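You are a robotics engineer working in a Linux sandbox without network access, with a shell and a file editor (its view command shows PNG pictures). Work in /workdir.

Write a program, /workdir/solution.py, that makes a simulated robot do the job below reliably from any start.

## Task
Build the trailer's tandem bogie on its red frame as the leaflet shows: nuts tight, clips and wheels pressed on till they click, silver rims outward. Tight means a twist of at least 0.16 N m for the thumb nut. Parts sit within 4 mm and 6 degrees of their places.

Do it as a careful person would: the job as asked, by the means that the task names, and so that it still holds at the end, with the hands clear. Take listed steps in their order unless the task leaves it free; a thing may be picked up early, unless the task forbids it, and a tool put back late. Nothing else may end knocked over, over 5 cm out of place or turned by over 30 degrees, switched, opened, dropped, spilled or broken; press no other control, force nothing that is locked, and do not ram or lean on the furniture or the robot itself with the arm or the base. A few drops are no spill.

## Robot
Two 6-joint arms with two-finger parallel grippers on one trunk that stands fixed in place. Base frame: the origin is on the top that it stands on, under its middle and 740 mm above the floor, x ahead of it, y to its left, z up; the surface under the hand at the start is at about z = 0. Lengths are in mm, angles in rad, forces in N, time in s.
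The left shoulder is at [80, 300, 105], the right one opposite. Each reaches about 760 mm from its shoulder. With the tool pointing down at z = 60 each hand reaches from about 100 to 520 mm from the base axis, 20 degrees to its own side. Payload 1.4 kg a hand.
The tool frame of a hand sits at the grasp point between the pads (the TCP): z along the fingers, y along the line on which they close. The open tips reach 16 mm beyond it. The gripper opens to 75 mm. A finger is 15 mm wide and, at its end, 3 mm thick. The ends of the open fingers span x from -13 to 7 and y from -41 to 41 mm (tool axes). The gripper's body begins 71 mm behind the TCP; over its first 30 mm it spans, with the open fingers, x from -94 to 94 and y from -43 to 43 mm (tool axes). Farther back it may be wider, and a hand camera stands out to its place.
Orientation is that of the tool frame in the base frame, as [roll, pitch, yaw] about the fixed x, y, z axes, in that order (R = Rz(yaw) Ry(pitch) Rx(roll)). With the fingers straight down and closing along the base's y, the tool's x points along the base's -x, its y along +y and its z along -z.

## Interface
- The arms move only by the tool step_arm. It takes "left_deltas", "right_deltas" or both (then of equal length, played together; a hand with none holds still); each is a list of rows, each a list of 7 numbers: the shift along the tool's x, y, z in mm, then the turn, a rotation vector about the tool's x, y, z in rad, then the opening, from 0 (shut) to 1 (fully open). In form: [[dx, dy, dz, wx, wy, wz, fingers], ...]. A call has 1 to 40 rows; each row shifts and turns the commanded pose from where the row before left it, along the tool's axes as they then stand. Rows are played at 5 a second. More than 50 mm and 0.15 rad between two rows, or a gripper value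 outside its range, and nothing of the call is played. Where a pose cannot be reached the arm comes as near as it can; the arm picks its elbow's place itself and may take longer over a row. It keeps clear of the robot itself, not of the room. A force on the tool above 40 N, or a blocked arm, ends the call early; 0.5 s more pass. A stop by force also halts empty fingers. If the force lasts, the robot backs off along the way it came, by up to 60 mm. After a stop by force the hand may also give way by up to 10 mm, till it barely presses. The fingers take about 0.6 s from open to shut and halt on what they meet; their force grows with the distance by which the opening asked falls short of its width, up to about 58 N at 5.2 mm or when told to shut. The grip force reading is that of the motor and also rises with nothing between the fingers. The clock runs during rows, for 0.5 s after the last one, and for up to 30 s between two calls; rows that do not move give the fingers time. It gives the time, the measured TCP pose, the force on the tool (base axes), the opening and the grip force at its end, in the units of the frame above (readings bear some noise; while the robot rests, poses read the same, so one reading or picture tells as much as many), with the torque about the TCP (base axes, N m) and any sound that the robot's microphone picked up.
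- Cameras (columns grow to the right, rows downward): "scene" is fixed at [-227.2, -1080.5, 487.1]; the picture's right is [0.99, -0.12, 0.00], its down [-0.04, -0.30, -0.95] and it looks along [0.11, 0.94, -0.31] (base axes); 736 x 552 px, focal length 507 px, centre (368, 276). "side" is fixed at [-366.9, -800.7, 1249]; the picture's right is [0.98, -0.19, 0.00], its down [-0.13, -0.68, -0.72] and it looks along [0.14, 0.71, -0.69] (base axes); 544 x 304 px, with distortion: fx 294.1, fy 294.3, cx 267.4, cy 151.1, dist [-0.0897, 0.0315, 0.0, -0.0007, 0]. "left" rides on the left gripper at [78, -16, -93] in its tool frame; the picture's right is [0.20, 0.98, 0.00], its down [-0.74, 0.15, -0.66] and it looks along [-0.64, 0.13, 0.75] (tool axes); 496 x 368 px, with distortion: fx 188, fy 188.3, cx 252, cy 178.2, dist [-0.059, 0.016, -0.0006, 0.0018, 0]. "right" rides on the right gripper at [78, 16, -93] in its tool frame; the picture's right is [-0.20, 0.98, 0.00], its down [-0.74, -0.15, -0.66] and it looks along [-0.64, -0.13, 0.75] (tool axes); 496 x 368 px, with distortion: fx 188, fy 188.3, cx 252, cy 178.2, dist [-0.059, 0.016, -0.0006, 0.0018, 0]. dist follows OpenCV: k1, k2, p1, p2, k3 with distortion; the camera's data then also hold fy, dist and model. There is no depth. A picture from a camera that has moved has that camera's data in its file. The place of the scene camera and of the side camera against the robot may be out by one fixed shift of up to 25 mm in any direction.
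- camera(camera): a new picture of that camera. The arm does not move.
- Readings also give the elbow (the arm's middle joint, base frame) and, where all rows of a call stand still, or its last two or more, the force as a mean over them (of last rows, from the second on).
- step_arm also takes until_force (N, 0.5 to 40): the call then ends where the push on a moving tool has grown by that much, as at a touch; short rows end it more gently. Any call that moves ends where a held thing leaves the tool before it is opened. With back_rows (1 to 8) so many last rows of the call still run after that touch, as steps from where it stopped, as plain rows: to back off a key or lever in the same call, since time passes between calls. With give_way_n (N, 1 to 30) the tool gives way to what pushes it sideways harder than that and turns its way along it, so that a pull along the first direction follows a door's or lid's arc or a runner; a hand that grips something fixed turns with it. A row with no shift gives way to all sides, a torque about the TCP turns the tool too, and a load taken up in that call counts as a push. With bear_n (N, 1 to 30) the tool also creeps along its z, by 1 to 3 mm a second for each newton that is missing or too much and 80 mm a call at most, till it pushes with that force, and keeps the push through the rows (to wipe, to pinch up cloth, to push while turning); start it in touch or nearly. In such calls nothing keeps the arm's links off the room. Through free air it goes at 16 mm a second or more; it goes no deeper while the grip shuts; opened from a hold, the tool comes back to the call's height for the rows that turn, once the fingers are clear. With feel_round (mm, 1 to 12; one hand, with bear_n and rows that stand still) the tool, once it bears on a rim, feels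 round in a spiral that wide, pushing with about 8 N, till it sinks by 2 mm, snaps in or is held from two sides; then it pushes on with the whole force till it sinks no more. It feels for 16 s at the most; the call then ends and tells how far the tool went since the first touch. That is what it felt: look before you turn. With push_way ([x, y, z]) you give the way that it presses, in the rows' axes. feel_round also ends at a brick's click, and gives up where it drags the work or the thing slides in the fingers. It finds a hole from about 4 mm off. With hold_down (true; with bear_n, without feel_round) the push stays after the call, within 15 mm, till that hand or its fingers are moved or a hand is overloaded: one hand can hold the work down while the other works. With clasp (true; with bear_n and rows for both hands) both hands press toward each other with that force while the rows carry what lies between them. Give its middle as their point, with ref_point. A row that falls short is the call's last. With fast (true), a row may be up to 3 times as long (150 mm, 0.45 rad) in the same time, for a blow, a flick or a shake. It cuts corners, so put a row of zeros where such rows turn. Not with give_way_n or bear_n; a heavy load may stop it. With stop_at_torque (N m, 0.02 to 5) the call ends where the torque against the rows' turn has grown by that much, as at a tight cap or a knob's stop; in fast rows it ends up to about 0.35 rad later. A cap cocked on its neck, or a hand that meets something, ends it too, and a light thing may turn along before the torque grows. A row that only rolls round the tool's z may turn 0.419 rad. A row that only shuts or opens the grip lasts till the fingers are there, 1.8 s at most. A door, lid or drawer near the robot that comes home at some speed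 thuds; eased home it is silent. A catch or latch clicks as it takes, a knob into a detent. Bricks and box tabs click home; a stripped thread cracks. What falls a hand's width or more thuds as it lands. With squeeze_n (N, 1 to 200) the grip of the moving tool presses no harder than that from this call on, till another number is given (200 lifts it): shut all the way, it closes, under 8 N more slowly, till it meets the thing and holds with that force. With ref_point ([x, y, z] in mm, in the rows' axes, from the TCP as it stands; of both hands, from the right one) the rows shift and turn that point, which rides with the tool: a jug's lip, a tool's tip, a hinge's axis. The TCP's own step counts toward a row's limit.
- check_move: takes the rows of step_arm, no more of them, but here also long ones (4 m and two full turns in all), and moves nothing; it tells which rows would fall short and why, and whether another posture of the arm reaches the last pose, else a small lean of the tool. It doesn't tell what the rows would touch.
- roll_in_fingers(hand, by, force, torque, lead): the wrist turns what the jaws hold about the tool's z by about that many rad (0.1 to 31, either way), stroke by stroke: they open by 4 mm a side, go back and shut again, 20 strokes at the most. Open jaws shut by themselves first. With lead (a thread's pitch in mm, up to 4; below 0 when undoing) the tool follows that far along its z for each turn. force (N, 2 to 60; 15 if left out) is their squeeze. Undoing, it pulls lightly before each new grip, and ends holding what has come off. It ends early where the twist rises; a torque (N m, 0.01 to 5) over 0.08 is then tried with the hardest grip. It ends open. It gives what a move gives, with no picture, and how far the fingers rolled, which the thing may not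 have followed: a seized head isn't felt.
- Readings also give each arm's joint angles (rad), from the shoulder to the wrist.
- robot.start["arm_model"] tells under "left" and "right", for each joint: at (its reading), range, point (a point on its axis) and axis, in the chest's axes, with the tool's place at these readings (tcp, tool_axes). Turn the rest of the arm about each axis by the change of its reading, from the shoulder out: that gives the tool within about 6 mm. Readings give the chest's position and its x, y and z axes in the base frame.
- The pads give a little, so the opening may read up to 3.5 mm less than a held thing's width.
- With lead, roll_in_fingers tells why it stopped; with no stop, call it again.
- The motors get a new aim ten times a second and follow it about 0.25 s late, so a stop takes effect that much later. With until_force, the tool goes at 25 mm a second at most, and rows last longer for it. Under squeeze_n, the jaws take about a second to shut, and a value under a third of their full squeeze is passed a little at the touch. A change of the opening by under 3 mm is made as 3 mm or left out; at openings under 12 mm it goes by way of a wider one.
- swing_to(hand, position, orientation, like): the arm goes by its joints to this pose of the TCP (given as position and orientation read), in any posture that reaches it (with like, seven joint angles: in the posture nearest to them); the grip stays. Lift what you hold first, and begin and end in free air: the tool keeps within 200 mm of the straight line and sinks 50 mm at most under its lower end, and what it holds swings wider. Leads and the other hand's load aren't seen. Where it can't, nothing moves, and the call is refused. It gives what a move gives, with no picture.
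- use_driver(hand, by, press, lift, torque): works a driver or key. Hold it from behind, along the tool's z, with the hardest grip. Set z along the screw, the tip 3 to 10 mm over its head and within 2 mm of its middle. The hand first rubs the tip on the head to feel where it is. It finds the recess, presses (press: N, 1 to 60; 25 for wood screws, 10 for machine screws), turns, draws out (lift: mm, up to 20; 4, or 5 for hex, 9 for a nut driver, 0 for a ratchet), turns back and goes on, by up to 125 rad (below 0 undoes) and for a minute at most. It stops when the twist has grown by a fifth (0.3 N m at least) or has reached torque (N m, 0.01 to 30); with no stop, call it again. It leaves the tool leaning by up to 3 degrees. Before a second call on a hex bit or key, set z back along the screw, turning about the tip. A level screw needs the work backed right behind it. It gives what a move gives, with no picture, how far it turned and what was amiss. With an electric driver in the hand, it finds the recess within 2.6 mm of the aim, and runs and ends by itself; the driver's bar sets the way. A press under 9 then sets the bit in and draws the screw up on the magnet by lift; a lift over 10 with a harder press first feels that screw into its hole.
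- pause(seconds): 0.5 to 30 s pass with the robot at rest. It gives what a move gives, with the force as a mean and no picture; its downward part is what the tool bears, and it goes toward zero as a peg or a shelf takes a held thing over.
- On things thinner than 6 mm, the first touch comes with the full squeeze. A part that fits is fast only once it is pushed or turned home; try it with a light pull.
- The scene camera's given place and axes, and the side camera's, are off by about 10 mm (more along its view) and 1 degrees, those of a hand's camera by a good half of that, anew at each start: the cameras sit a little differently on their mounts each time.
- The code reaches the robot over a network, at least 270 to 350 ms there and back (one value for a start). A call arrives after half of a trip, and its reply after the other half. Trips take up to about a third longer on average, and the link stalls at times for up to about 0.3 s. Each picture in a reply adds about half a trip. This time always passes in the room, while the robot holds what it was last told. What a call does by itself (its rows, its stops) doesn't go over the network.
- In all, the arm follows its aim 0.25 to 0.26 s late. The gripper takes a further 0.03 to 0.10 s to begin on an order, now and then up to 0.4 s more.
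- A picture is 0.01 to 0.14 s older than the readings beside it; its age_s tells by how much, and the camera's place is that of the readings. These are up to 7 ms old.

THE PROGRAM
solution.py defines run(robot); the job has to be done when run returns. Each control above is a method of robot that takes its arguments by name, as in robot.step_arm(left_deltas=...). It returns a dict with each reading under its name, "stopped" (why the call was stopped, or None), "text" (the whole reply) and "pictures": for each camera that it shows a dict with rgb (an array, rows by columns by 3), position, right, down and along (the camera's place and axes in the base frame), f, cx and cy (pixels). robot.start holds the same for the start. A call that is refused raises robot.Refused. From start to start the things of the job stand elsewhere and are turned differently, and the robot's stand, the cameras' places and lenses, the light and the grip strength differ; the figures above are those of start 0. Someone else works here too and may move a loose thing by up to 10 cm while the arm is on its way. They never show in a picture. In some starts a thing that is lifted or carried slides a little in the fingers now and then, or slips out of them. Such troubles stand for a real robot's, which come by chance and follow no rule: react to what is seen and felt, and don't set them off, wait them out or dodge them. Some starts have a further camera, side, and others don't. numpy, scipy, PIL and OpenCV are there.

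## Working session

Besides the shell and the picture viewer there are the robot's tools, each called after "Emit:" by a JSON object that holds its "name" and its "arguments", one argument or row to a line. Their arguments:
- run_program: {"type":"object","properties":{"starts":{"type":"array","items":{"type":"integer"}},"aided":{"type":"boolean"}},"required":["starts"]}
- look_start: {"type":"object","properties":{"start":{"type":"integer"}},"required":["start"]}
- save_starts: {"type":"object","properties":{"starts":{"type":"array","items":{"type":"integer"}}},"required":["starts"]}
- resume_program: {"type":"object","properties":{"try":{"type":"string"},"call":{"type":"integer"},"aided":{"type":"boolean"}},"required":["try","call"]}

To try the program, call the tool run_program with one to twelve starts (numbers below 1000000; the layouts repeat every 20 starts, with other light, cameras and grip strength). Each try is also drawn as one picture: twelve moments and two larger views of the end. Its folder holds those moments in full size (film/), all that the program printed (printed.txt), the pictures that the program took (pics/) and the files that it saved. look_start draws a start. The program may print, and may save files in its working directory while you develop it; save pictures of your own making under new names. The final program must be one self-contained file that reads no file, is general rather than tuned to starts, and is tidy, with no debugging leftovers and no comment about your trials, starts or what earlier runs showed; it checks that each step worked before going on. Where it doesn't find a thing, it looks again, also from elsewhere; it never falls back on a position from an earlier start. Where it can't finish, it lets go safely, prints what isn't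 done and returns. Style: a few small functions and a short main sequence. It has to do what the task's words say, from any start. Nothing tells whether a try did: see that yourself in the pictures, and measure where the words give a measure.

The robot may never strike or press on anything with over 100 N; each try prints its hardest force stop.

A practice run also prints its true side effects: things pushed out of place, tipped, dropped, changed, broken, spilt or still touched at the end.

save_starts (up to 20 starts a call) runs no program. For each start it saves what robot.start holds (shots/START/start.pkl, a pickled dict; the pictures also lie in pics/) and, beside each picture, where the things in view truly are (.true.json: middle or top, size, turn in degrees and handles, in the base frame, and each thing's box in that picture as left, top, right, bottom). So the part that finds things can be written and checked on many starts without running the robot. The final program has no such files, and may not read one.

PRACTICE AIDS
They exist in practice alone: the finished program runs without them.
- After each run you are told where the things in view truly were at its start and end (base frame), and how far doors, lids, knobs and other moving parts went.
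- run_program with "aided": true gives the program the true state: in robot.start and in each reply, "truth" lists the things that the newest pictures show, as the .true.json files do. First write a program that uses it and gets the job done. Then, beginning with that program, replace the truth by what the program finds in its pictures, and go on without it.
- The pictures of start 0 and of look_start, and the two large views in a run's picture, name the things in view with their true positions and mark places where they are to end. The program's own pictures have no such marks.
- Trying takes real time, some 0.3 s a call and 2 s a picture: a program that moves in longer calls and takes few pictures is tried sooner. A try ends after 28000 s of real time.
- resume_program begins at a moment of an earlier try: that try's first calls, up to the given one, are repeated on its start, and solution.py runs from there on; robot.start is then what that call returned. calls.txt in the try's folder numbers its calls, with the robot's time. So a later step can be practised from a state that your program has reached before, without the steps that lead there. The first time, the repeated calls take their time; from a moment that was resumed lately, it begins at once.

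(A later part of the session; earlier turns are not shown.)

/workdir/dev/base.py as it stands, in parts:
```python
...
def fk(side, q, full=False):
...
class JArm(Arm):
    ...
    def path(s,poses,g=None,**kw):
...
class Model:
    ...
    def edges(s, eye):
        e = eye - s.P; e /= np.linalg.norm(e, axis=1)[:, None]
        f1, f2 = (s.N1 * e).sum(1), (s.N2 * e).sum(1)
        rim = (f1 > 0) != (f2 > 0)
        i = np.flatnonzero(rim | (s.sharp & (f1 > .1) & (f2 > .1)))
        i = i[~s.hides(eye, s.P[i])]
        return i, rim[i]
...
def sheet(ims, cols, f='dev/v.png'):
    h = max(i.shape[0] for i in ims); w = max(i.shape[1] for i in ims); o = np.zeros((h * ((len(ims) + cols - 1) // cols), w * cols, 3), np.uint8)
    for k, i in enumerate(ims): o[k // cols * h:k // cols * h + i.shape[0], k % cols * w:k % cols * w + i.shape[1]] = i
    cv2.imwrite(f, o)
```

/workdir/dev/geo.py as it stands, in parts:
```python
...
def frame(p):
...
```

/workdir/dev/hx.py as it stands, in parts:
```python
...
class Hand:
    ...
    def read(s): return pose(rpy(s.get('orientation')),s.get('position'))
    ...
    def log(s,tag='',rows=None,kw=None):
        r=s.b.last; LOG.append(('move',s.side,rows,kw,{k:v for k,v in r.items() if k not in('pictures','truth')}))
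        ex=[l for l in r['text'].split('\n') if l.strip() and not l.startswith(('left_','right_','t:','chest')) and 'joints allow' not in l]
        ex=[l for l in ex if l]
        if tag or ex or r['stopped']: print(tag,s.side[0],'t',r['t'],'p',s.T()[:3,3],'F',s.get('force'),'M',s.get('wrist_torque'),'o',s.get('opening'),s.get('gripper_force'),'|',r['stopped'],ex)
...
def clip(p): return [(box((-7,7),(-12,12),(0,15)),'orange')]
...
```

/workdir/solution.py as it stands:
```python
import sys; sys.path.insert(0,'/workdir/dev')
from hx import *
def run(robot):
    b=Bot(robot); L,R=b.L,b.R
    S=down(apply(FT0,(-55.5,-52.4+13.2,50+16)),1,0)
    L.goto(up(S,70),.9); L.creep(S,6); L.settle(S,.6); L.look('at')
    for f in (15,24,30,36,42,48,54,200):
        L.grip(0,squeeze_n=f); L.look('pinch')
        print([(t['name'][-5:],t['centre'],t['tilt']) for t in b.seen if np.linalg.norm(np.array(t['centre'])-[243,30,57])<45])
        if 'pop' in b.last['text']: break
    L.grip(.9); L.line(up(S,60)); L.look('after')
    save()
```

```bash
mkdir -p /workdir/src; cd /workdir; cat > src/a_geometry.py <<'E'
"""Builds the trailer's tandem bogie: springs, washers, thumb nuts, axles, clips, wheels.

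Both hand cameras survey the table and calibrate the arms on the red frame. Every part is
found by fitting its shape to pictures, gripped in a way that both its pick and its seat allow
(by way of a free spot on the table if need be), put on, and checked in a picture.
Lengths are in mm, angles in rad; a pose is a 4 x 4 matrix, and most functions take stacks.
"""
import itertools
from functools import cache

import cv2
import numpy as np
from scipy.optimize import least_squares
from scipy.spatial import ConvexHull
from scipy.spatial.transform import Rotation

RNG = np.random.default_rng(0)
DEG = np.pi / 180
X, Y, Z = np.eye(3)


# ---------------------------------------------------------------- poses and kinematics

def shift(p):
    p = np.asarray(p, float)
    T = np.zeros(p.shape[:-1] + (4, 4)) + np.eye(4)
    T[..., :3, 3] = p
    return T


def twist(x):
    """The pose of a shift and a rotation vector, given as six numbers."""
    x = np.asarray(x, float)
    T = shift(x[..., :3])
    T[..., :3, :3] = Rotation.from_rotvec(x[..., 3:].reshape(-1, 3)).as_matrix().reshape(x.shape[:-1] + (3, 3))
    return T


def untwist(T):
    w = Rotation.from_matrix(T[..., :3, :3].reshape(-1, 3, 3)).as_rotvec()
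    return np.concatenate([T[..., :3, 3], w.reshape(T.shape[:-2] + (3,))], -1)


def turn(axis, angle):
    """The turn about X, Y or Z."""
    k = int(np.argmax(axis))
    i, j = (k + 1) % 3, (k + 2) % 3
    T = np.zeros(np.shape(angle) + (4, 4)) + np.eye(4)
    T[..., i, i] = T[..., j, j] = np.cos(angle)
    T[..., j, i] = np.sin(angle)
    T[..., i, j] = -T[..., j, i]
    return T


def inv(T):
    out = np.zeros(T.shape) + np.eye(4)
    out[..., :3, :3] = T[..., :3, :3].swapaxes(-1, -2)
    out[..., :3, 3:] = -out[..., :3, :3] @ T[..., :3, 3:]
    return out


def apply(T, points):
    return np.asarray(points, T.dtype) @ T[..., :3, :3].swapaxes(-1, -2) + T[..., None, :3, 3]


def place(T):
    return T[..., :3, 3]


def length(v):
    return np.linalg.norm(v, axis=-1)


def unit(v):
    return v / (length(v)[..., None] + 1e-12)


JOINT_AXES = Z, Y, Y, Y, X, Z
LINKS = shift([[0, 0, 0], [20, 0, 0], [0, 0, 264], [-60, 0, 245], [0, 0, 74], [0, 0, 0]])
TOOL = shift([44, 0, 166.3])
LOWER = np.array([-2.5, -1.536, .035, -1.536, -1.536, -2.059])
UPPER = np.array([2.5, 2.059, 3.054, 1.536, 1.536, 2.059])


def chain(q):
    """The poses of the six joints and of the tool, from the shoulder."""
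    poses = [np.eye(4)]
    for k, axis in enumerate(JOINT_AXES):
        poses.append(poses[-1] @ LINKS[k] @ turn(axis, q[..., k]))
    return poses[1:] + [poses[-1] @ TOOL]


def forward(q):
    return chain(q)[-1]


def inverse(T):
    """The joint angles for a tool pose given from the shoulder; NaN where it is too far."""
    wrist = place(T @ inv(TOOL))
    pan = np.arctan2(wrist[..., 1], wrist[..., 0])
    M = turn(Z, -pan) @ T
    roll, pitch = -np.arcsin(np.clip(M[..., 1, 2], -1, 1)), np.arctan2(M[..., 0, 2], M[..., 2, 2]) % (2 * np.pi)
    M = turn(X, -roll) @ turn(Y, -pitch) @ M
    out, up = length(wrist[..., :2]) - 20 - 74 * np.sin(pitch), wrist[..., 2] - 74 * np.cos(pitch)
    upper, fore = 264, np.hypot(60, 245)
    cosine = (out ** 2 + up ** 2 - upper ** 2 - fore ** 2) / (2 * upper * fore)
    bend = np.arccos(np.where(abs(cosine) < 1, cosine, np.nan))
    lift = np.arctan2(out, up) - np.arctan2(fore * np.sin(bend), upper + fore * np.cos(bend))
    elbow = bend + np.arctan2(60, 245)
    return np.stack([pan, lift, elbow, pitch - lift - elbow, roll, np.arctan2(M[..., 1, 0], M[..., 0, 0])], -1)


def leeway(q):
    """How far the joints are from their nearest limit; negative where out of reach."""
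    return np.nan_to_num(np.minimum(q - LOWER, UPPER - q).min(-1), nan=-1)
E
cat > src/b_shapes.py <<'E'
# ---------------------------------------------------------------- shapes

PAINTS = RED, DARK, GREY, WHITE, BRASS, ORANGE, ANY = range(7)


def box(x, y, z):
    return np.array(list(itertools.product(x, y, z)), float)


def lathe(*rings, sides=32):
    """The corners of a round body about z, from its (radius, z) rings."""
    a = np.arange(sides) * 2 * np.pi / sides
    return np.concatenate([np.c_[r * np.cos(a), r * np.sin(a), 0 * a + z] for r, z in rings])


class Shape:
    """A body of convex (corners, paint) solids, with points along its edges and on its faces."""

    def __init__(self, *solids):
        self.hulls = [ConvexHull(corners) for corners, _ in solids]
        self.paints = np.array([paint for _, paint in solids])
        planes = [np.unique(hull.equations.round(5), axis=0) for hull in self.hulls]
        self.planes = np.array([np.resize(p, (max(map(len, planes)), 4)) for p in planes], np.float32)
        self.corners = np.concatenate([hull.points for hull in self.hulls])
        self.radius = length(self.corners).max()
        self.grain = np.sqrt(sum(hull.area for hull in self.hulls) / 500)
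        self.edges = self.edge_points(np.clip(self.radius / 25, 1.5, 3))

    def outside(self, points, owner):
        """Which points of the owners' surfaces are neither buried in another solid nor a mere seam."""
        gap = (self.planes[..., :3] @ points.T.astype(np.float32) + self.planes[..., 3:]).max(1)
        gap[owner, np.arange(len(owner))] = 1
        return (gap > np.where(self.paints[:, None] == self.paints[owner], .02, -.02)).all(0)

    def edge_points(self, step):
        """Rows of: point, direction times length, the normals of the two faces, paint."""
        rows = []
        for k, hull in enumerate(self.hulls):
            for f, j in np.argwhere(hull.neighbors > np.arange(len(hull.neighbors))[:, None]):
                first, second = hull.equations[[f, hull.neighbors[f, j]], :3]
                if first @ second < .9999:
                    a, b = hull.points[np.delete(hull.simplices[f], j)]
                    n = max(1, round(length(b - a) / step))
                    rows += [[*(a + (b - a) * (i + .5) / n), *(b - a) / n, *first, *second, k] for i in range(n)]
        rows = np.array(rows)
        rows = rows[self.outside(rows[:, :3], rows[:, 12].astype(int))]
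        rows[:, 12] = self.paints[rows[:, 12].astype(int)]
        return rows

    @cache
    def skin(self, count=9000):
        """Points spread over the faces, and their paints."""
        triangles = np.concatenate([hull.points[hull.simplices] for hull in self.hulls])
        owner = np.repeat(np.arange(len(self.hulls)), [len(hull.simplices) for hull in self.hulls])
        area = np.cumsum(length(np.cross(triangles[:, 1] - triangles[:, 0], triangles[:, 2] - triangles[:, 0])))
        k = np.arange(count) + .5
        which = np.searchsorted(area, k / count * area[-1])
        a, b = np.sqrt(k * .7548777 % 1), k * .5698403 % 1
        points = (np.c_[1 - a, a * (1 - b), a * b][..., None] * triangles[which]).sum(1)
        keep = self.outside(points, owner[which])
        return points[keep], self.paints[owner[which][keep]]

    def hides(self, eye, points, slack=.15):
        """Which points the body hides from the eye."""
        gap = self.planes[..., :3] @ points.T.astype(np.float32) + self.planes[..., 3:] + np.float32(slack)
        slope = self.planes[..., :3] @ (eye - points).T.astype(np.float32)
        entering = slope < -1e-4
        t = -gap / np.where(entering, slope, np.maximum(slope, 1e-4))
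        return (np.where(entering, t, 0).max(1).clip(0) < np.where(entering, 1, t).min(1)).any(0)


def frame_shape():
    solids = [(box((-55, 55), (-125, 125), (0, 8)), GREY)]
    solids += [(box((-34, 34), (y - 5.9, y + 5.9), (8, 23.5)), RED) for y in (-105.5, 0, 105.5)]
    for x in (-34, 34):
        solids += [(box((x - 4.9, x + 4.9), (-115, 115), (8, 25.8)), RED),
                   (np.r_[box((x - 10, x + 10), (-34, 34), [25.8]), box((x - 10, x + 10), (-20, 20), [40])], RED),
                   (lathe((3, 40), (3, 69.2), sides=16) + x * X, ANY)]
        solids += [(box((x + 8 * s, x + 10 * s), (-20, 20), (40, 46.2)), RED) for s in (-1, 1)]
    return Shape(*solids)


def spring_shape():
    leaves = (27.5, -11, -7), (37, -7, -4), (48, -4, -1), (64, -1, 1)
    solids = [(box((-7, 7), (-y, y), z), DARK) for y, *z in leaves] + [(lathe((3.6, .9), (3.6, 1.05), sides=16), DARK)]
    for s in (-1, 1):
        solids.append((box((-7.3, 7.3), (24 * s, 27.5 * s), (-11, 1.3)), ANY))
        solids += [(np.r_[box((-7, 7), (5.75 * e, 8.25 * e), (1, 9)), box((-7, 7), (7.2 * e, 8.25 * e), [11.4])]
                    + 52.4 * s * Y, ANY) for e in (-1, 1)]
    return Shape(*solids)


def ring_shape(radius, half, hole, side, face):
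    solids = [(lathe((radius, .05 - half), (radius, half - .05)), side)]
    for s in (-1, 1):
        solids += [(lathe((radius, s * (half - .1)), (radius, s * half)), face),
                   (lathe((hole, s * (half - .1)), (hole, s * (half + .3)), sides=16), DARK)]
    return Shape(*solids)


def axle_shape():
    solids = [(box((-4.8, 4.8), (-4.8, 4.8), (-43, 43)), DARK)]
    for s in (-1, 1):
        solids += [(lathe((7, 43 * s), (16, 46 * s), (16, 59 * s)), GREY),
                   (lathe((3, 59 * s), (3, 86 * s), sides=12), ANY)]
    return Shape(*solids)


def clip_shape():
    legs = [(box((-7, 7), (9 * s, 12 * s), (-7.5, 4.5)), ORANGE) for s in (-1, 1)]
    return Shape((box((-7, 7), (-12, 12), (4.5, 7.5)), ORANGE), *legs)


def wheel_shape():
    return Shape((lathe((34, -13), (39.6, -12.3), (43, -9), (43, 9), (39.6, 12.3), (34, 13), sides=40), DARK),
                 (lathe((21, 12), (21, 13.3)), ANY))


@cache
def hand_shape(opening):
    """The fingers and the front of the gripper's body, in the tool frame."""
    rings = (16, 7, -4.4, 0, 2.8), (-11, 7.1, -28.5, .8, 7.5), (-56, 7, -68, 3.75, 26.5)
    rings = [box(x, (opening / 2 + inner, opening / 2 + outer), [z]) for z, *x, inner, outer in rings]
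    return Shape(*[(np.r_[a, b] * [1, s, 1], DARK) for a, b in zip(rings, rings[1:]) for s in (-1, 1)])


FRAME = frame_shape()
E
cat > dev/build.py <<'E'
import glob,sys
parts=[open(f).read().strip('\n') for f in sorted(glob.glob('/workdir/src/*.py'))]
txt='\n\n\n'.join(parts)+'\n'
open('/workdir/dev/sol.py','w').write(txt)
if 'final' in sys.argv: open('/workdir/solution.py','w').write(txt)
E
python dev/build.py; python - <<'E'
import sys,time; sys.path.insert(0,'/workdir/dev')
t=time.time()
from sol import *
import base
q=np.array([.3,.4,1.3,1.2,.2,.5]); T=forward(q); print(inverse(T), place(T)+[60,-300,105], base.fk('right',q+[0,0,0,0,np.pi/2,0])[0])
for f in (frame_shape,spring_shape,lambda:ring_shape(9,4,3.5,ANY,WHITE),axle_shape,clip_shape,wheel_shape,lambda:hand_shape(20)):
    t=time.time(); s=f(); t1=time.time(); print(s.edges.shape,s.planes.shape,len(s.skin()[0]),s.grain,round(t1-t,3),round(time.time()-t1,3))
import pickle,base as b
ims=[]
for r,tags in (('009',['hover spring','at washer','hover washer','in']),('010',['hover nut','after']),('018',['hover axle']),('021',['hover','after']),('022',['lifted','hover'])):
    L=pickle.load(open(f'/workdir/runs/{r}_start0/log.pkl','rb'))
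    for tag in tags:
        e=[e for e in L if e[0]=='pic' and e[2]==tag][-1]; ims.append(cv2.resize(e[3]['rgb'][::-1,::-1,::-1][120:330,110:390],None,fx=1.7,fy=1.7,interpolation=2))
b.sheet(ims,4,'/workdir/dev/v.png')
E
```

```text
[0.3 0.4 1.3 1.2 0.2 0.5] [ 439.77 -195.46  132.68] [ 439.77 -195.46  132.68]
(2006, 13) (14, 18, 4) 8404 14.966308845353849 0.021 0.012
(552, 13) (11, 18, 4) 4645 5.468079962125487 0.01 0.004
(480, 13) (5, 34, 4) 4126 2.0696971335240195 0.01 0.002
(1044, 13) (5, 66, 4) 9000 4.5776718526929985 0.014 0.006
(190, 13) (3, 6, 4) 8187 1.9411336893681486 0.003 0.001
(1824, 13) (2, 202, 4) 7711 6.335290536523509 0.021 0.014
(380, 13) (4, 6, 4) 8589 6.491091819327414 0.004 0.001
```

View /workdir/dev/v.png

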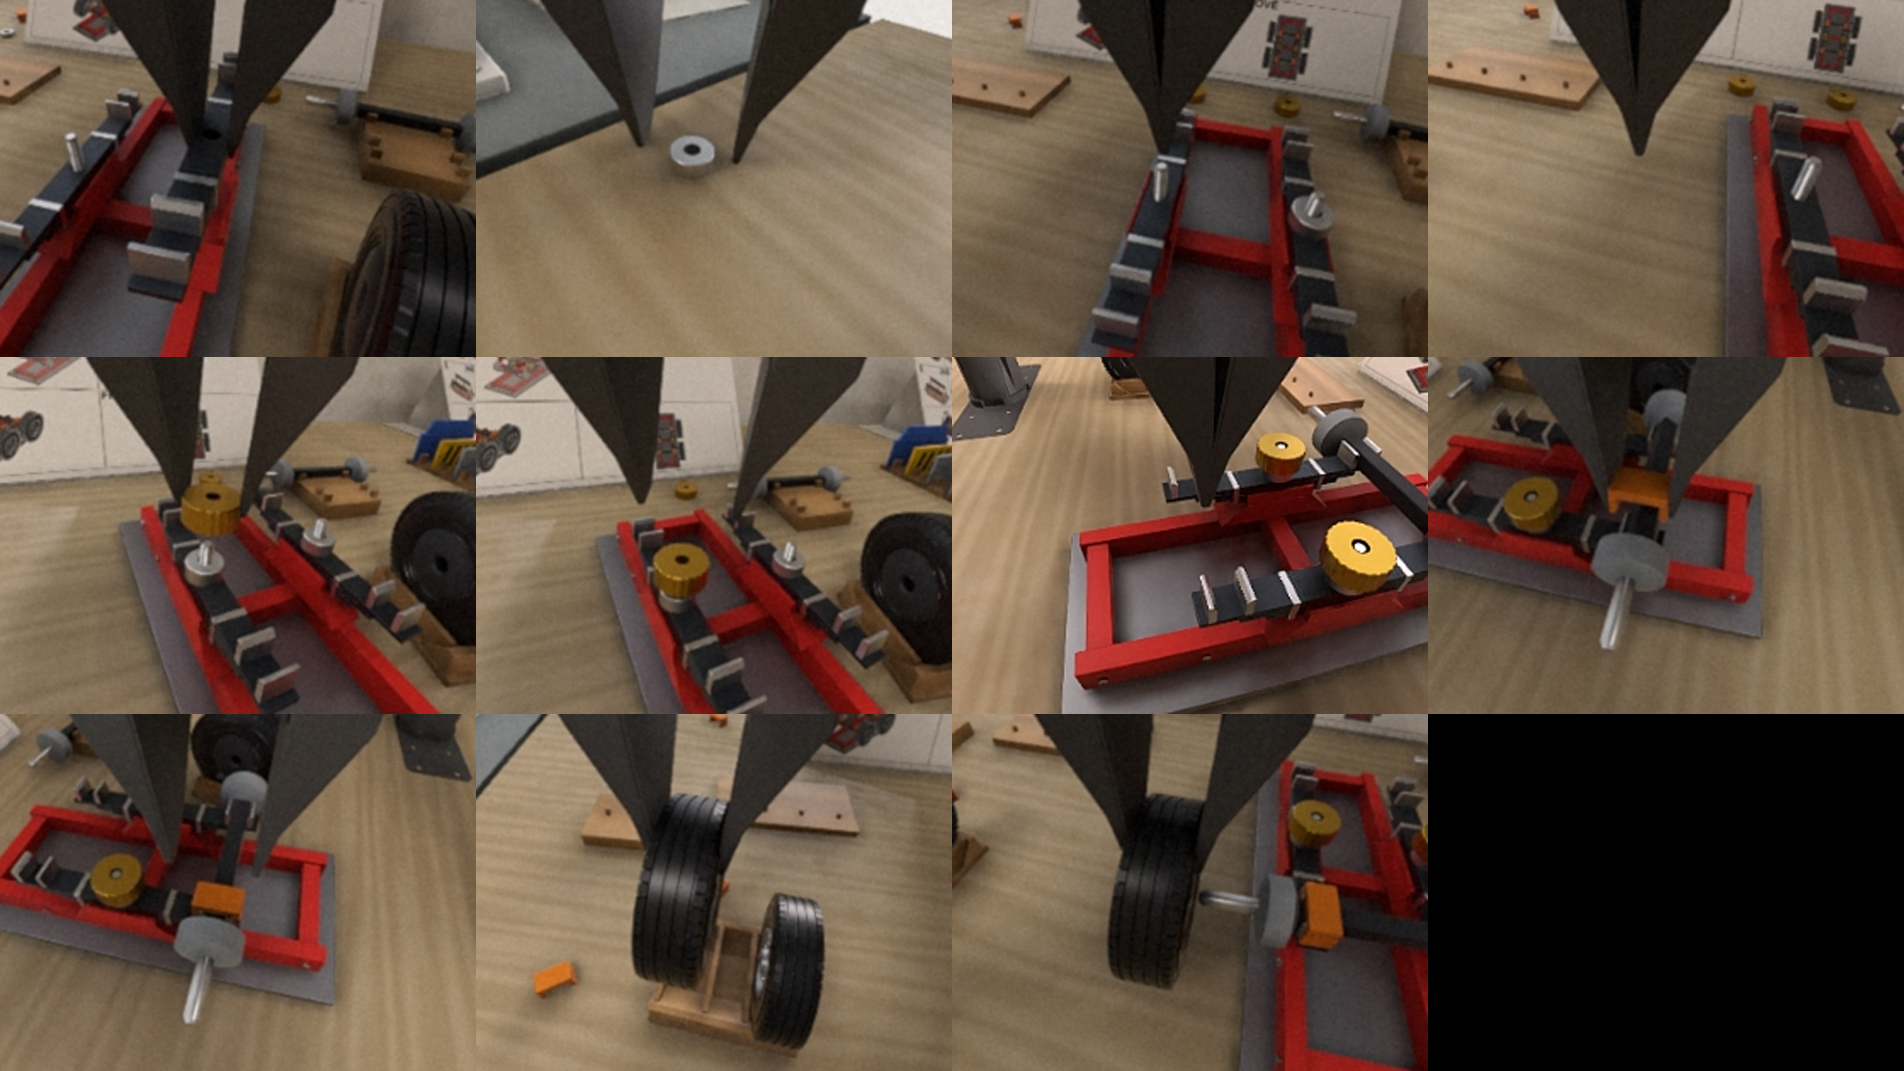

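```bash
cd /workdir; cat > src/c_vision.py <<'E'
# ---------------------------------------------------------------- pictures and shape fitting

def ramp(x, low, high):
    return np.clip((x - low) / (high - low), 0, 1)


def sample(image, uv, kind=cv2.INTER_CUBIC):
    return cv2.remap(image, uv.astype(np.float32), None, kind)


class View:
    """An undistorted picture of a hand camera, with how much each pixel looks like each paint."""
    SIZE = 544, 408

    def __init__(self, arm, picture, q, opening):
        self.arm, self.q, self.opening = arm, q, round(opening, 1)
        self.f, self.centre = picture["f"], np.array(self.SIZE) / 2
        K = [[self.f, 0, picture["cx"] - .5], [0, picture.get("fy", self.f), picture["cy"] - .5], [0, 0, 1]]
        plain = [[self.f, 0, self.centre[0]], [0, self.f, self.centre[1]], [0, 0, 1]]
        uv = cv2.initUndistortRectifyMap(np.array(K), np.array(picture.get("dist", np.zeros(5)), float), None,
                                         np.array(plain), self.SIZE, cv2.CV_32FC2)[0]
        self.rgb = sample(np.ascontiguousarray(picture["rgb"]), uv)
        self.inside = ((uv > 2) & (uv < np.array(picture["rgb"].shape[1::-1]) - 3)).all(-1)
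        self.inside[[0, -1]] = self.inside[:, [0, -1]] = False
        self.develop()

    def develop(self):
        """Takes over the arm's calibration."""
        self.pose = self.arm.tool(self.q) @ self.arm.mount
        bodies = [hull.points for hull in hand_shape(self.opening).hulls] + GRIPPER_BODY
        self.clear = self.inside & ~self.cover([apply(inv(self.arm.mount), body) for body in bodies], 2)
        self.maps = (self.paint_maps() * 200 - 100).astype(np.int8) * self.clear

    def cover(self, bodies, grow):
        """The pixels behind convex bodies that are given in the camera's frame."""
        mask = np.zeros(self.SIZE[::-1], np.uint8)
        for corners in bodies:
            cv2.fillConvexPoly(mask, cv2.convexHull(self.pixels(corners).round().astype(np.int32)), 1)
        return cv2.dilate(mask, np.ones((2 * grow + 1,) * 2)) > 0

    def paint_maps(self):
        log = np.log(cv2.GaussianBlur(self.rgb, (0, 0), .7).astype(np.float32) + 6)
        tones = np.stack([log[..., 1], log[..., 0] - log[..., 1], log[..., 1] - log[..., 2]])
        light, warm, yellow = tones
        wood = self.clear & (abs(warm - .22) < .15) & (abs(yellow - .38) < .22)
        self.wood = np.median(tones[:, wood], 1)
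        light, warm, yellow = tones - (self.wood - [0, .18, .33])[:, None, None].astype(np.float32)
        self.tones = light, warm, yellow
        plain = ramp(yellow, .24, .12) * ramp(warm, .4, .2)
        return np.stack([ramp(warm, .45, .75) * ramp(yellow / warm.clip(.1), .55, .35),
                         ramp(light, -.45, -.8) * ramp(warm, .45, .25) * ramp(yellow, .45, .25),
                         plain,
                         plain * ramp(light, -.1, .2),
                         ramp(yellow, .6, .85) * ramp(warm / yellow.clip(.1), .55, .4),
                         ramp(warm, .4, .55) * ramp(yellow, .45, .65) * ramp(warm / yellow.clip(.1), .4, .55)])

    def pixels(self, points):
        """Where points given in the camera's frame show."""
        return points[..., :2] * (self.f / np.maximum(points[..., 2:], 5)) + self.centre.astype(points.dtype)

    def cells(self, points):
        """The flat indices of those pixels; the picture's border for what is out of view."""
        u, v = np.moveaxis((self.pixels(points) + .5).astype(np.int32), -1, 0)
        return v.clip(0, self.SIZE[1] - 1) * self.SIZE[0] + u.clip(0, self.SIZE[0] - 1)


GRIPPER_BODY = [box((-94, 22), (-62, 62), (-84, -56)), box((-60, 30), (-45, 45), (-140, -70))]


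def sphere_points(n):
    z = 1 - (2 * np.arange(n) + 1) / n
    a = np.arange(n) * np.pi * (3 - 5 ** .5)
    return np.c_[np.sqrt(1 - z * z) * np.cos(a), np.sqrt(1 - z * z) * np.sin(a), z]


SIGHTS = sphere_points(400)
INNER, OUTER = 130, 70


@cache
def templates(shape):
    """For each line of sight: points that show the shape's paints, then points just around it."""
    points, paints = shape.skin()
    cell = shape.grain / 2
    size = int(2 * shape.radius / cell) + 12
    out = []
    for sight in SIGHTS:
        across = unit(np.cross(sight, [.6, .8, 0]))
        axes = np.array([across, np.cross(sight, across), sight])
        order = np.argsort(points @ sight)
        ij = (points[order] @ axes[:2].T / cell + size / 2).astype(int)
        front = np.full((size, size), -1, np.float32)
        front[ij[:, 0], ij[:, 1]] = order
        body = cv2.morphologyEx((front >= 0).astype(np.uint8), cv2.MORPH_CLOSE, np.ones((2, 2))) | (front >= 0)
        front[paints[front.astype(int)] == ANY] = -1
        near = cv2.dilate(front, np.ones((7, 7)))
        inner, outer = front[front >= 0].astype(int), np.argwhere((near >= 0) & (body == 0))
        inner = inner[np.linspace(0, len(inner) - 1, INNER).astype(int)]
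        outer = outer[np.linspace(0, len(outer) - 1, OUTER).astype(int)]
        beside = near[outer[:, 0], outer[:, 1]].astype(int)
        around = np.c_[(outer + .5 - size / 2) * cell, points[beside] @ sight] @ axes
        out.append(np.c_[np.r_[points[inner], around], paints[np.r_[inner, beside]]])
    out = np.array(out, np.float32)
    return out[..., :3].copy(), out[..., 3].astype(np.int32) * np.prod(View.SIZE, dtype=np.int32)


def likeness(shape, poses, views):
    """For each pose, the sum over the views of how well the paints fit: 1 for a perfect one."""
    points, layers = templates(shape)
    weights = np.r_[np.full(INNER, .005 / INNER), np.full(OUTER, -.005 / OUTER)].astype(np.float32)
    total = 0
    for view in views:
        M = (inv(view.pose) @ poses).astype(np.float32)
        sight = (place(inv(M)) @ SIGHTS.T).argmax(-1)
        total = total + view.maps.ravel()[layers[sight] + view.cells(apply(M, points[sight]))] @ weights
    return total


def nudge(T, x):
    """A pose shifted, and turned about its own origin, by six numbers in the outer frame's axes."""
    return shift(place(T)) @ twist(x) @ shift(-place(T)) @ T


def climb(shape, T, views, spread, rounds=7, count=120):
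    """The pose near T with the best likeness, by a cloud of poses that draws together."""
    mean, root = np.zeros(6), np.diag(spread)
    for _ in range(rounds):
        x = mean + RNG.standard_normal((count, len(root))) @ root
        best = x[np.argsort(-likeness(shape, nudge(T, x), views))[:count // 8]]
        root = np.linalg.qr(np.r_[(best - best.mean(0)) * np.sqrt(.75 / len(best)), root * .5], "r")
        mean = best.mean(0)
    return nudge(T, mean)


def outline(shape, T, view, screens):
    """The shape's visible edge points: place in the camera's frame, pixel, outward normal, weight."""
    M = inv(view.pose) @ T
    eye, e = place(inv(M)), shape.edges
    sight = unit(eye - e[:, :3])
    first, second = (e[:, 6:9] * sight).sum(1), (e[:, 9:12] * sight).sum(1)
    rim = first * second < 0
    crease = ((e[:, 6:9] * e[:, 9:12]).sum(1) < .7) & (np.minimum(first, second) > .1)
    keep = (rim | crease) & view.clear.ravel()[view.cells(apply(M, e[:, :3]))]
    for other, pose in [(shape, T), *screens]:
        A = inv(pose)
        keep[keep] = ~other.hides(place(A @ view.pose), apply(A @ T, e[keep, :3]), .15 if pose is T else -.5)
    e = e[keep]
    points = apply(M, e[:, :3])
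    uv = view.pixels(points)
    along, out = (view.pixels(points + d @ M[:3, :3].T * .01) - uv for d in (e[:, 3:6], e[:, 6:9] + e[:, 9:12]))
    normal = unit(along[:, ::-1] * [-1, 1])
    normal *= np.where((normal * out).sum(1) < 0, -1, 1)[:, None]
    return points, uv, normal, np.minimum(length(along) * 100, 3), e[:, 12].astype(int), rim[keep]


def edge_offsets(view, uv, normal, paint, rim, reach):
    """How far along its normal the likeliest edge in the picture lies from each point, and how clear it is."""
    s = np.arange(-reach - 1.5, reach + 1.6, .5)
    at = uv[:, None] + s[:, None] * normal[:, None]
    side = (normal[:, ::-1] * [-.7, .7])[:, None]
    image = view.rgb.astype(np.float32)
    colour = sample(image, at) + sample(image, at + side) + sample(image, at - side)
    slope = length(colour[:, 3:] - colour[:, :-3]) / 4.5
    s = (s[4:-1] + s[1:-4]) / 2
    before, here, after = slope[:, :-2], slope[:, 1:-1], slope[:, 2:]
    merit = np.sqrt(here) * (here > before) * (here >= after) * np.exp(-(s / reach) ** 2)
    u, v = np.moveaxis((at + .5).astype(int), -1, 0)
    fits = view.maps[paint.clip(0, ANY - 1)[:, None], v.clip(0, view.SIZE[1] - 1), u.clip(0, view.SIZE[0] - 1)]
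    within, beyond = fits[:, :-5] / 200 + .5, fits[:, 5:] / 200 + .5
    merit *= np.where((paint == ANY)[:, None], 1, (.3 + within) * np.where(rim[:, None], 1.4 - beyond, 1))
    pick = np.arange(len(uv)), merit.argmax(1)
    a, b, c = before[pick], here[pick], after[pick]
    return s[pick[1]] + .25 * (a - c) / np.minimum(a - 2 * b + c, -1e-6), ramp(b, 2, 10) * (merit[pick] > 0)


def edge_terms(shape, T, view, reach, screens=()):
    """The normal equations for a nudge of T towards the picture's edges; edge length found, and expected."""
    points, uv, normal, weight, paint, rim = outline(shape, T, view, screens)
    if len(uv) < 6:
        return np.zeros((6, 6)), np.zeros(6), 0, 0
    offset, clearness = edge_offsets(view, uv, normal, paint, rim, reach)
    pull = np.c_[normal, -(normal * points[:, :2]).sum(1) / points[:, 2]] * view.f / points[:, 2:] @ view.pose[:3, :3].T
    J = np.c_[pull, np.cross(apply(view.pose, points) - place(T), pull)]
    w = weight * clearness / (1 + (4 * offset / reach) ** 2) ** 2
    return J.T @ (J * w[:, None]), J.T @ (w * offset), weight @ (clearness * (abs(offset) < .9)), weight.sum()


def refine(sightings, T, doubt, expected=None, reaches=(5, 4, 3, 2, 2), screens=()):
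    """Fits a pose to the edges in (shape, view) pairs, loosely held at the expected pose by its six doubts.

    Returns the pose, the share of the edges that was found, and what the pictures alone tell of the pose."""
    expected = T if expected is None else expected
    for reach in reaches:
        H, g, found, total = map(sum, zip(*[edge_terms(shape, T, view, reach, screens) for shape, view in sightings]))
        back = np.r_[place(expected) - place(T), untwist(expected @ inv(T))[3:]]
        hold = 1 / (np.square(doubt) + back ** 2 / 4)
        T = nudge(T, np.linalg.solve(H + np.diag(hold), g + hold * back))
    return T, found / max(total, 10), H
E
cat > src/d_calibration.py <<'E'
# ---------------------------------------------------------------- calibration

class Mechanism:
    """Where an arm and its camera truly are, for the joint angles that its readings mean."""

    def __init__(self, side):
        self.side, self.sign = side, 1 if side == "left" else -1
        self.shoulder = shift([60, 300 * self.sign, 105])
        self.mount = shift([78, -16 * self.sign, -93]) @ turn(Z, (90 - 11.7 * self.sign) * DEG) @ turn(X, -41.08 * DEG)
        self.adjust(np.zeros(12))

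    def adjust(self, errors):
        """Takes the errors of the six joints' zeros and of the shoulder's pose."""
        self.errors, self.base = errors, self.shoulder @ twist(errors[6:])

    def tool(self, q):
        return self.base @ forward(q + self.errors[:6])

    def joints(self, T):
        return inverse(inv(self.base) @ T) - self.errors[:6]

    def read_joints(self, reply):
        T = shift(reply[self.side + "_position"])
        T[:3, :3] = Rotation.from_euler("xyz", reply[self.side + "_orientation"]).as_matrix()
        return inverse(inv(self.shoulder) @ T)


def doubts(shifts, degrees):
    return np.r_[np.broadcast_to(shifts, 3), np.broadcast_to(degrees, 3) * DEG]


def calibrate_mount(arm, views):
    """Finds the camera's place on the hand from the fingers in its pictures."""
    for view in views:
        view.pose, view.clear = np.eye(4), view.inside
        view.maps = (view.paint_maps() * 200 - 100).astype(np.int8) * view.clear
    sightings = [(hand_shape(view.opening), view) for view in views]
    T = inv(arm.mount)
    poses = nudge(T, np.c_[RNG.standard_normal((3000, 3)) * 7, np.zeros((3000, 3))])
    T = poses[sum(likeness(shape, poses, [view]) for shape, view in sightings[::2]).argmax()]
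    T, share, H = refine(sightings, T, doubts(20, 1), reaches=(8, 6, 4, 3, 2, 2, 2))
    arm.mount = inv(T)
    for view in views:
        view.develop()
    return share
E
python dev/build.py; cat > dev/lab.py <<'E'
import sys,time,pickle,glob; sys.path.insert(0,'/workdir/dev')
from sol import *
import sol
np.set_printoptions(precision=2, suppress=True, linewidth=200)
def sheet(ims, cols, f='/workdir/dev/v.png'):
    h = max(i.shape[0] for i in ims); w = max(i.shape[1] for i in ims); o = np.zeros((h * ((len(ims) + cols - 1) // cols), w * cols, 3), np.uint8)
    for k, i in enumerate(ims): o[k // cols * h:k // cols * h + i.shape[0], k % cols * w:k % cols * w + i.shape[1]] = i if i.ndim==3 else i[...,None]
    cv2.imwrite(f, o)
def draw(v, items=(), sc=1, roi=None, screens=(), img=None, gam=1):
    im = v.rgb[:, :, ::-1] if img is None else img
    if gam!=1: im=(255*(im/255)**gam).astype(np.uint8)
    im = cv2.resize(im, None, fx=sc, fy=sc, interpolation=cv2.INTER_CUBIC); U=[]
    for m, T in items:
        uv = outline(m, T, v, screens)[1]; U.append(v.pixels(place(inv(v.pose)@T)))
        for p in uv: cv2.circle(im, tuple(int(round(x)) for x in (p + .5) * sc - .5), 1 if sc>5 else 0, (0, 255, 0), -1)
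    if roi is not None:
        c = U[0] if len(roi) == 2 else roi[2:]
        im = cv2.getRectSubPix(im, (int(roi[0] * sc), int(roi[1] * sc)), tuple(float(int(x * sc)) for x in c))
    return im[::-1, ::-1].copy()
def oldlog(path):
    L=pickle.load(open(path,'rb')); arms={s:Mechanism(s) for s in('left','right')}
    V=[View(arms[e[1]],e[3],arms[e[1]].read_joints(e[4]),e[4][e[1]+'_opening']) for e in L if e[0]=='pic']
    for v,e in zip(V,[e for e in L if e[0]=='pic']): v.tag=e[2]
    return arms,V,L[-1][1]
STARTS=[0,2,5,6,8,11,14,15,18]
E
cat > dev/t.py <<'E'
from lab import *
ims=[]
for s in STARTS:
    t=time.time(); arms,V,truth=oldlog(f'/workdir/runs/007_start{s}/log.pkl')
    for side,a in arms.items():
        m0=a.mount; vs=[v for v in V if v.arm is a]; t1=time.time(); sh=calibrate_mount(a,vs); x=untwist(inv(m0)@a.mount)
        print(s,side,round(sh,2),x[:3],x[3:]/DEG,round(time.time()-t1,1),np.median([v.wood for v in vs],0),np.std([v.wood for v in vs],0))
        if s in(0,5,8):
            for v in (vs[1],vs[7]): ims.append((draw(v)*(.6+.4*v.clear[::-1,::-1,None])).astype(np.uint8))
sheet(ims,4)
E
python dev/t.py
```

```text
0 left 0.39 [-5.71 -3.48 -5.69] [ 0.53 -0.13 -0.21] 0.6 [4.79 0.15 0.25] [0.09 0.01 0.01]
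0 right 0.2 [  2.52 -16.22  19.26] [-0.01 -0.29  0.25] 0.3 [4.88 0.19 0.26] [0.07 0.   0.01]
2 left 0.24 [-3.19 -7.99 16.21] [ 0.26  0.39 -0.3 ] 0.3 [4.66 0.14 0.26] [0.09 0.   0.01]
2 right 0.18 [ -2.19 -15.5   14.37] [0.25 0.38 0.06] 0.3 [4.64 0.12 0.25] [0.04 0.   0.01]
5 left 0.32 [-4.69  2.28 -9.77] [0.04 0.28 0.27] 0.3 [4.97 0.15 0.28] [0.09 0.01 0.03]
5 right 0.37 [-0.41 -1.21 -7.5 ] [ 0.7  -1.26 -0.16] 0.3 [4.99 0.17 0.26] [0.06 0.01 0.01]
6 left 0.3 [-0.83 -3.17  1.88] [ 0.13 -0.41  0.36] 0.3 [4.96 0.11 0.22] [0.1  0.01 0.01]
6 right 0.27 [ -6.83   3.29 -18.33] [ 0.09  0.88 -0.39] 0.3 [4.9  0.14 0.22] [0.04 0.   0.01]
8 left 0.28 [ 0.61 -6.96 -2.64] [-0.17 -0.13  0.14] 0.3 [4.76 0.15 0.28] [0.1  0.01 0.01]
8 right 0.37 [  2.41 -15.19  -1.31] [-0.66 -0.65  0.63] 0.3 [4.84 0.1  0.26] [0.06 0.   0.01]
11 left 0.18 [-5.35 -5.4   3.15] [-0.27 -0.1  -0.04] 0.3 [4.75 0.13 0.26] [0.18 0.   0.01]
11 right 0.28 [ 4.29 -4.19 -5.68] [-1.44  0.39 -0.87] 0.3 [4.89 0.14 0.25] [0.06 0.   0.01]
14 left 0.26 [-2.89 -8.38 -4.43] [ 0.73  0.1  -0.61] 0.3 [4.79 0.16 0.25] [0.09 0.01 0.01]
14 right 0.33 [-5.96 -4.08  9.3 ] [ 0.85 -0.42  0.1 ] 0.3 [4.87 0.14 0.25] [0.07 0.01 0.01]
15 left 0.3 [ 3.41 -7.05  3.31] [ 0.15  0.18 -0.26] 0.3 [4.72 0.08 0.21] [0.09 0.   0.01]
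15 right 0.18 [ -0.88 -14.44  11.04] [-0.4   0.08  0.18] 0.3 [4.63 0.1  0.22] [0.08 0.   0.01]
18 left 0.25 [-2.07 -4.83 -4.97] [-0.4  -0.94  0.63] 0.3 [4.77 0.12 0.2 ] [0.1  0.   0.01]
18 right 0.24 [ -0.4   -1.06 -20.8 ] [-1.89  0.32  0.31] 0.3 [4.89 0.14 0.22] [0.08 0.   0.01]
```

View /workdir/dev/v.png

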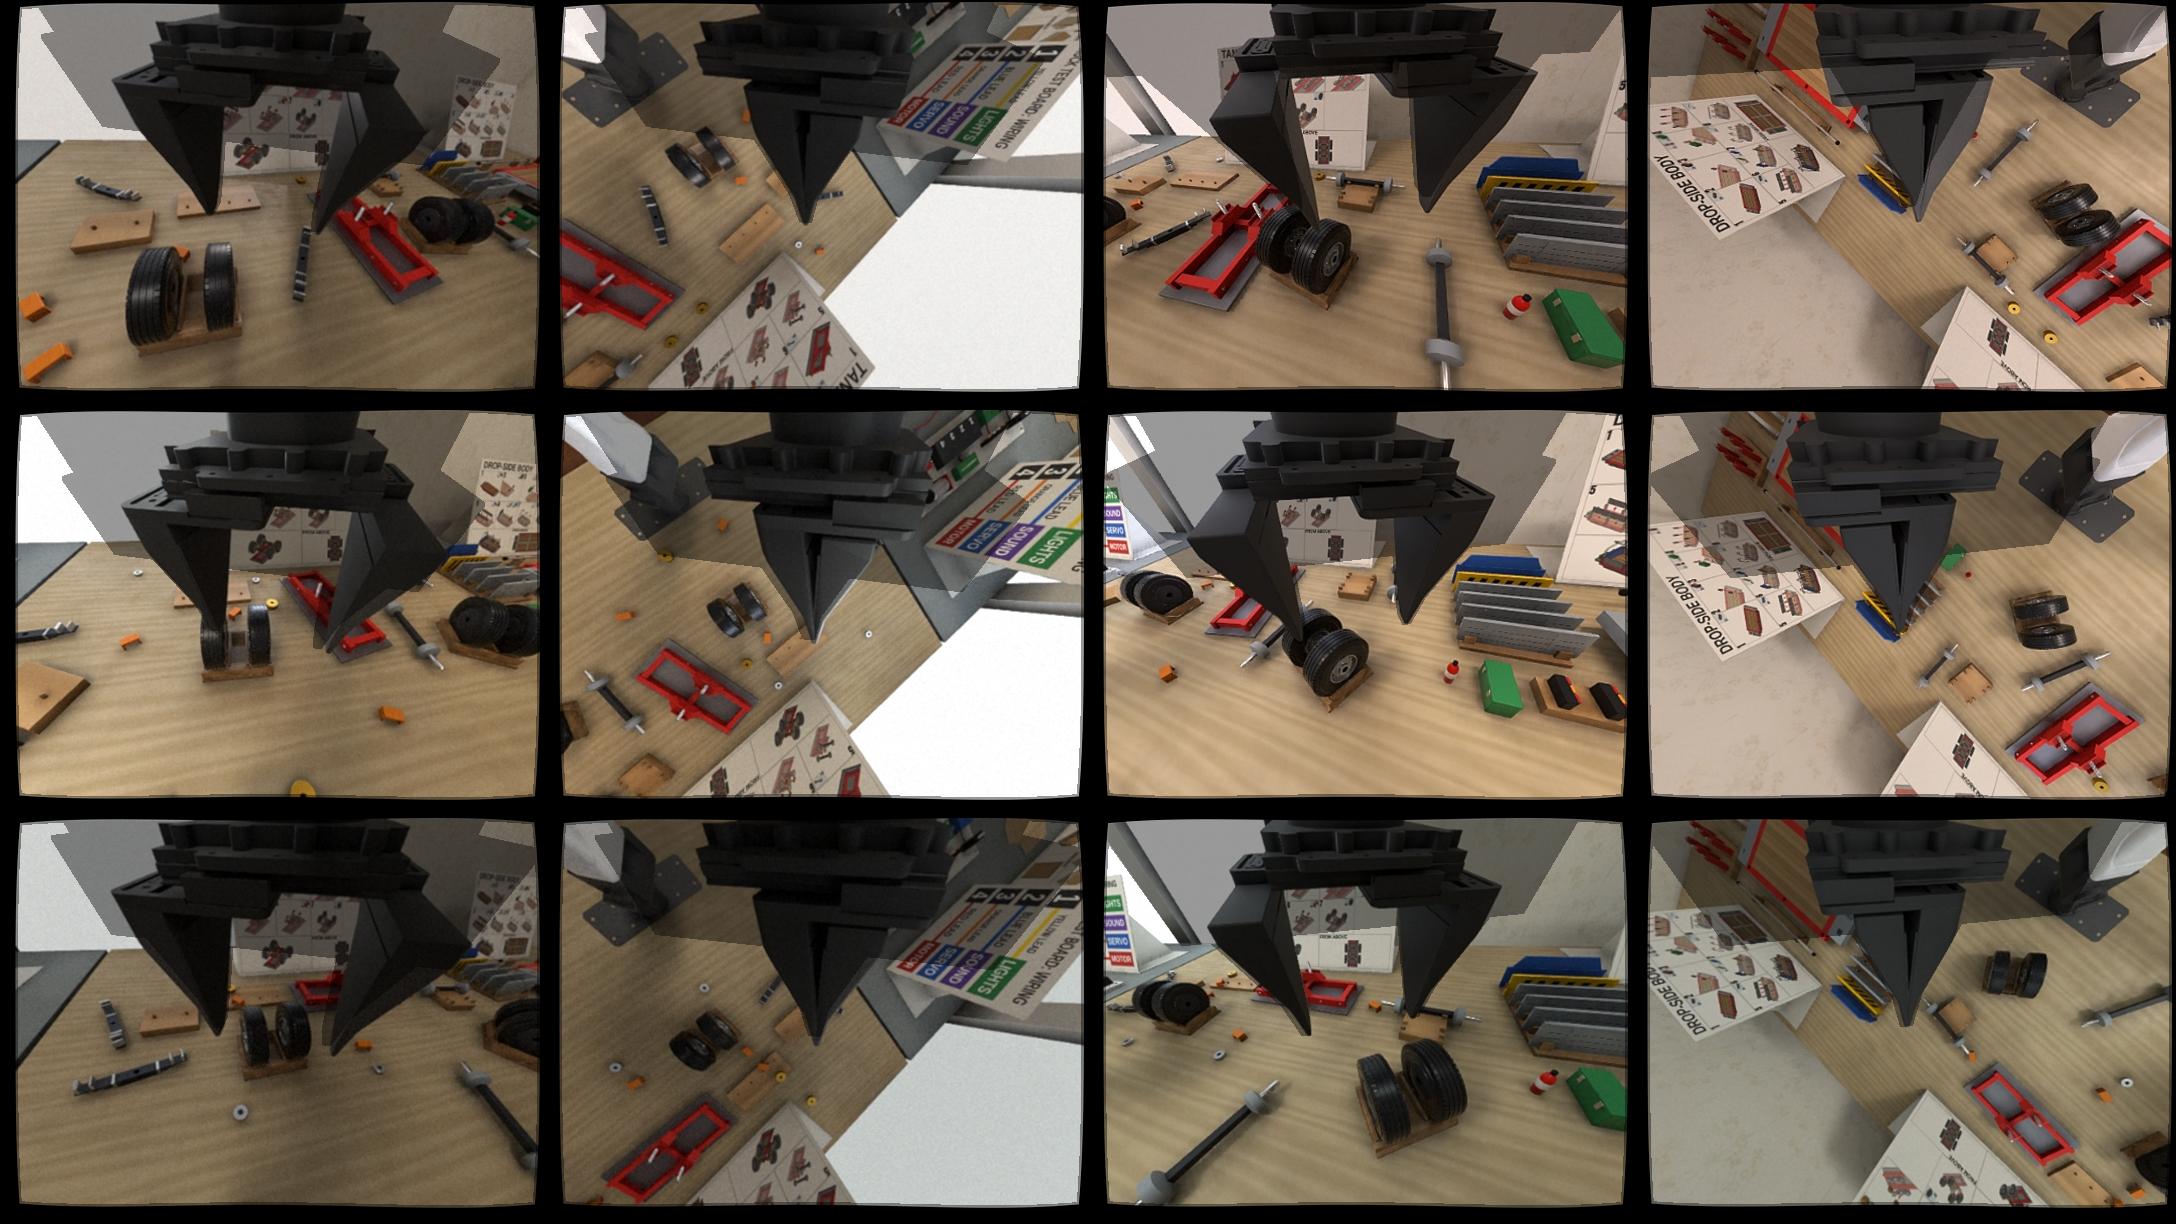

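```bash
cd /workdir; python - <<'E'
import re
p='src/d_calibration.py'; s=open(p).read()
s=s[:s.index('def calibrate_mount')]+'''def calibrate_mount(arm, views):
    """Finds the camera's place on the hand from the fingers in its pictures."""
    for view in views:
        view.pose, view.clear = np.eye(4), view.inside & (np.arange(View.SIZE[1]) < 255)[:, None]
        view.maps = view.paint_maps()
    sightings = [(hand_shape(view.opening), view) for view in views]
    starts = shift([(x, y, 0) for x in range(-12, 13, 6) for y in range(-12, 13, 6)]) @ inv(arm.mount)
    fits = [refine(sightings[:6:2], T, doubts(20, .3), reaches=(8, 8, 6, 4, 3)) for T in starts]
    T, share, _ = refine(sightings, max(fits, key=lambda fit: fit[1])[0], doubts(20, 1), reaches=(4, 3, 2, 2, 2))
    arm.mount = inv(T)
    for view in views:
        view.develop()
    return share
'''
open(p,'w').write(s)
p='src/c_vision.py'; s=open(p).read()
s=s.replace("self.maps = (self.paint_maps() * 200 - 100).astype(np.int8) * self.clear","self.maps = self.paint_maps()")
s=s.replace("        return np.stack([ramp(warm, .45","        maps = np.stack([ramp(warm, .45").replace("""ramp(warm / yellow.clip(.1), .4, .55)])
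""","""ramp(warm / yellow.clip(.1), .4, .55)])
        return (maps * 200 - 100).astype(np.int8) * self.clear
""")
s=s.replace("GRIPPER_BODY = [box((-94, 22), (-62, 62), (-84, -56)), box((-60, 30), (-45, 45), (-140, -70))]","GRIPPER_BODY = [box((-75, -12), (-46, 46), (-150, -58))]")
s=s.replace("[0, .18, .33]","[0, .14, .25]").replace("(abs(warm - .22) < .15) & (abs(yellow - .38) < .22)","(abs(warm - .17) < .13) & (abs(yellow - .34) < .2)")
open(p,'w').write(s)
E
python dev/build.py; sed -i 's/if s in(0,5,8)/if s in(0,5)/' dev/t.py; python dev/t.py
```

```text
0 left 0.64 [-6.18 -1.86 -1.79] [ 0.04  0.09 -0.77] 0.5 [4.79 0.15 0.25] [0.09 0.01 0.01]
0 right 0.59 [13.37 -2.36  0.78] [ 0.69 -1.51  0.42] 0.5 [4.89 0.19 0.26] [0.07 0.   0.01]
2 left 0.6 [-4.67  0.99 -0.67] [-0.02  0.13 -0.41] 0.5 [4.65 0.14 0.26] [0.09 0.   0.01]
2 right 0.59 [-1.17 -6.32 -8.12] [0.22 1.33 0.04] 0.5 [4.64 0.12 0.25] [0.03 0.   0.01]
5 left 0.55 [-0.47  4.56 -0.56] [-0.4   0.36  0.32] 0.5 [4.99 0.15 0.27] [0.08 0.01 0.02]
5 right 0.65 [-5.5  -0.77 -5.45] [ 0.63  0.56 -1.  ] 0.5 [4.99 0.17 0.26] [0.06 0.01 0.01]
6 left 0.62 [ 0.17  4.21 -7.45] [ 0.65 -0.35  0.04] 0.5 [4.93 0.11 0.22] [0.1  0.01 0.01]
6 right 0.57 [-7.99  1.2   1.11] [ 0.39  1.72 -1.28] 0.5 [4.9  0.14 0.22] [0.04 0.   0.01]
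8 left 0.37 [ 6.86  2.24 -3.8 ] [-0.15 -0.82  0.03] 0.5 [4.77 0.15 0.28] [0.11 0.01 0.01]
8 right 0.62 [ -0.85 -10.45  -8.45] [ 0.49  0.81 -0.71] 0.5 [4.83 0.1  0.26] [0.06 0.   0.01]
11 left 0.53 [-7.14 -2.25  3.07] [ 0.36  1.43 -0.33] 0.5 [4.77 0.13 0.25] [0.17 0.   0.01]
11 right 0.56 [ 7.12  0.39 -2.34] [-0.07 -1.03  0.3 ] 0.5 [4.89 0.14 0.25] [0.06 0.   0.01]
14 left 0.63 [ 1.85 -6.33 -1.23] [-0.14 -1.63  0.19] 0.5 [4.8  0.16 0.25] [0.1  0.01 0.01]
14 right 0.48 [-4.87  3.93  6.97] [ 0.83 -0.39  0.79] 0.5 [4.87 0.14 0.25] [0.07 0.01 0.01]
15 left 0.48 [5.87 0.13 2.37] [-0.14  0.1   0.42] 0.5 [4.73 0.07 0.2 ] [0.1  0.   0.01]
15 right 0.62 [-0.26  0.33 -8.52] [ 0.32  0.86 -0.86] 0.5 [4.63 0.1  0.22] [0.07 0.   0.01]
18 left 0.53 [ 1.27 -5.01 12.49] [ 0.26 -0.51  0.26] 0.5 [4.79 0.11 0.19] [0.09 0.   0.01]
18 right 0.62 [-1.5  -2.04  5.77] [-0.07  1.04 -0.28] 0.5 [4.89 0.14 0.22] [0.07 0.   0.01]
```

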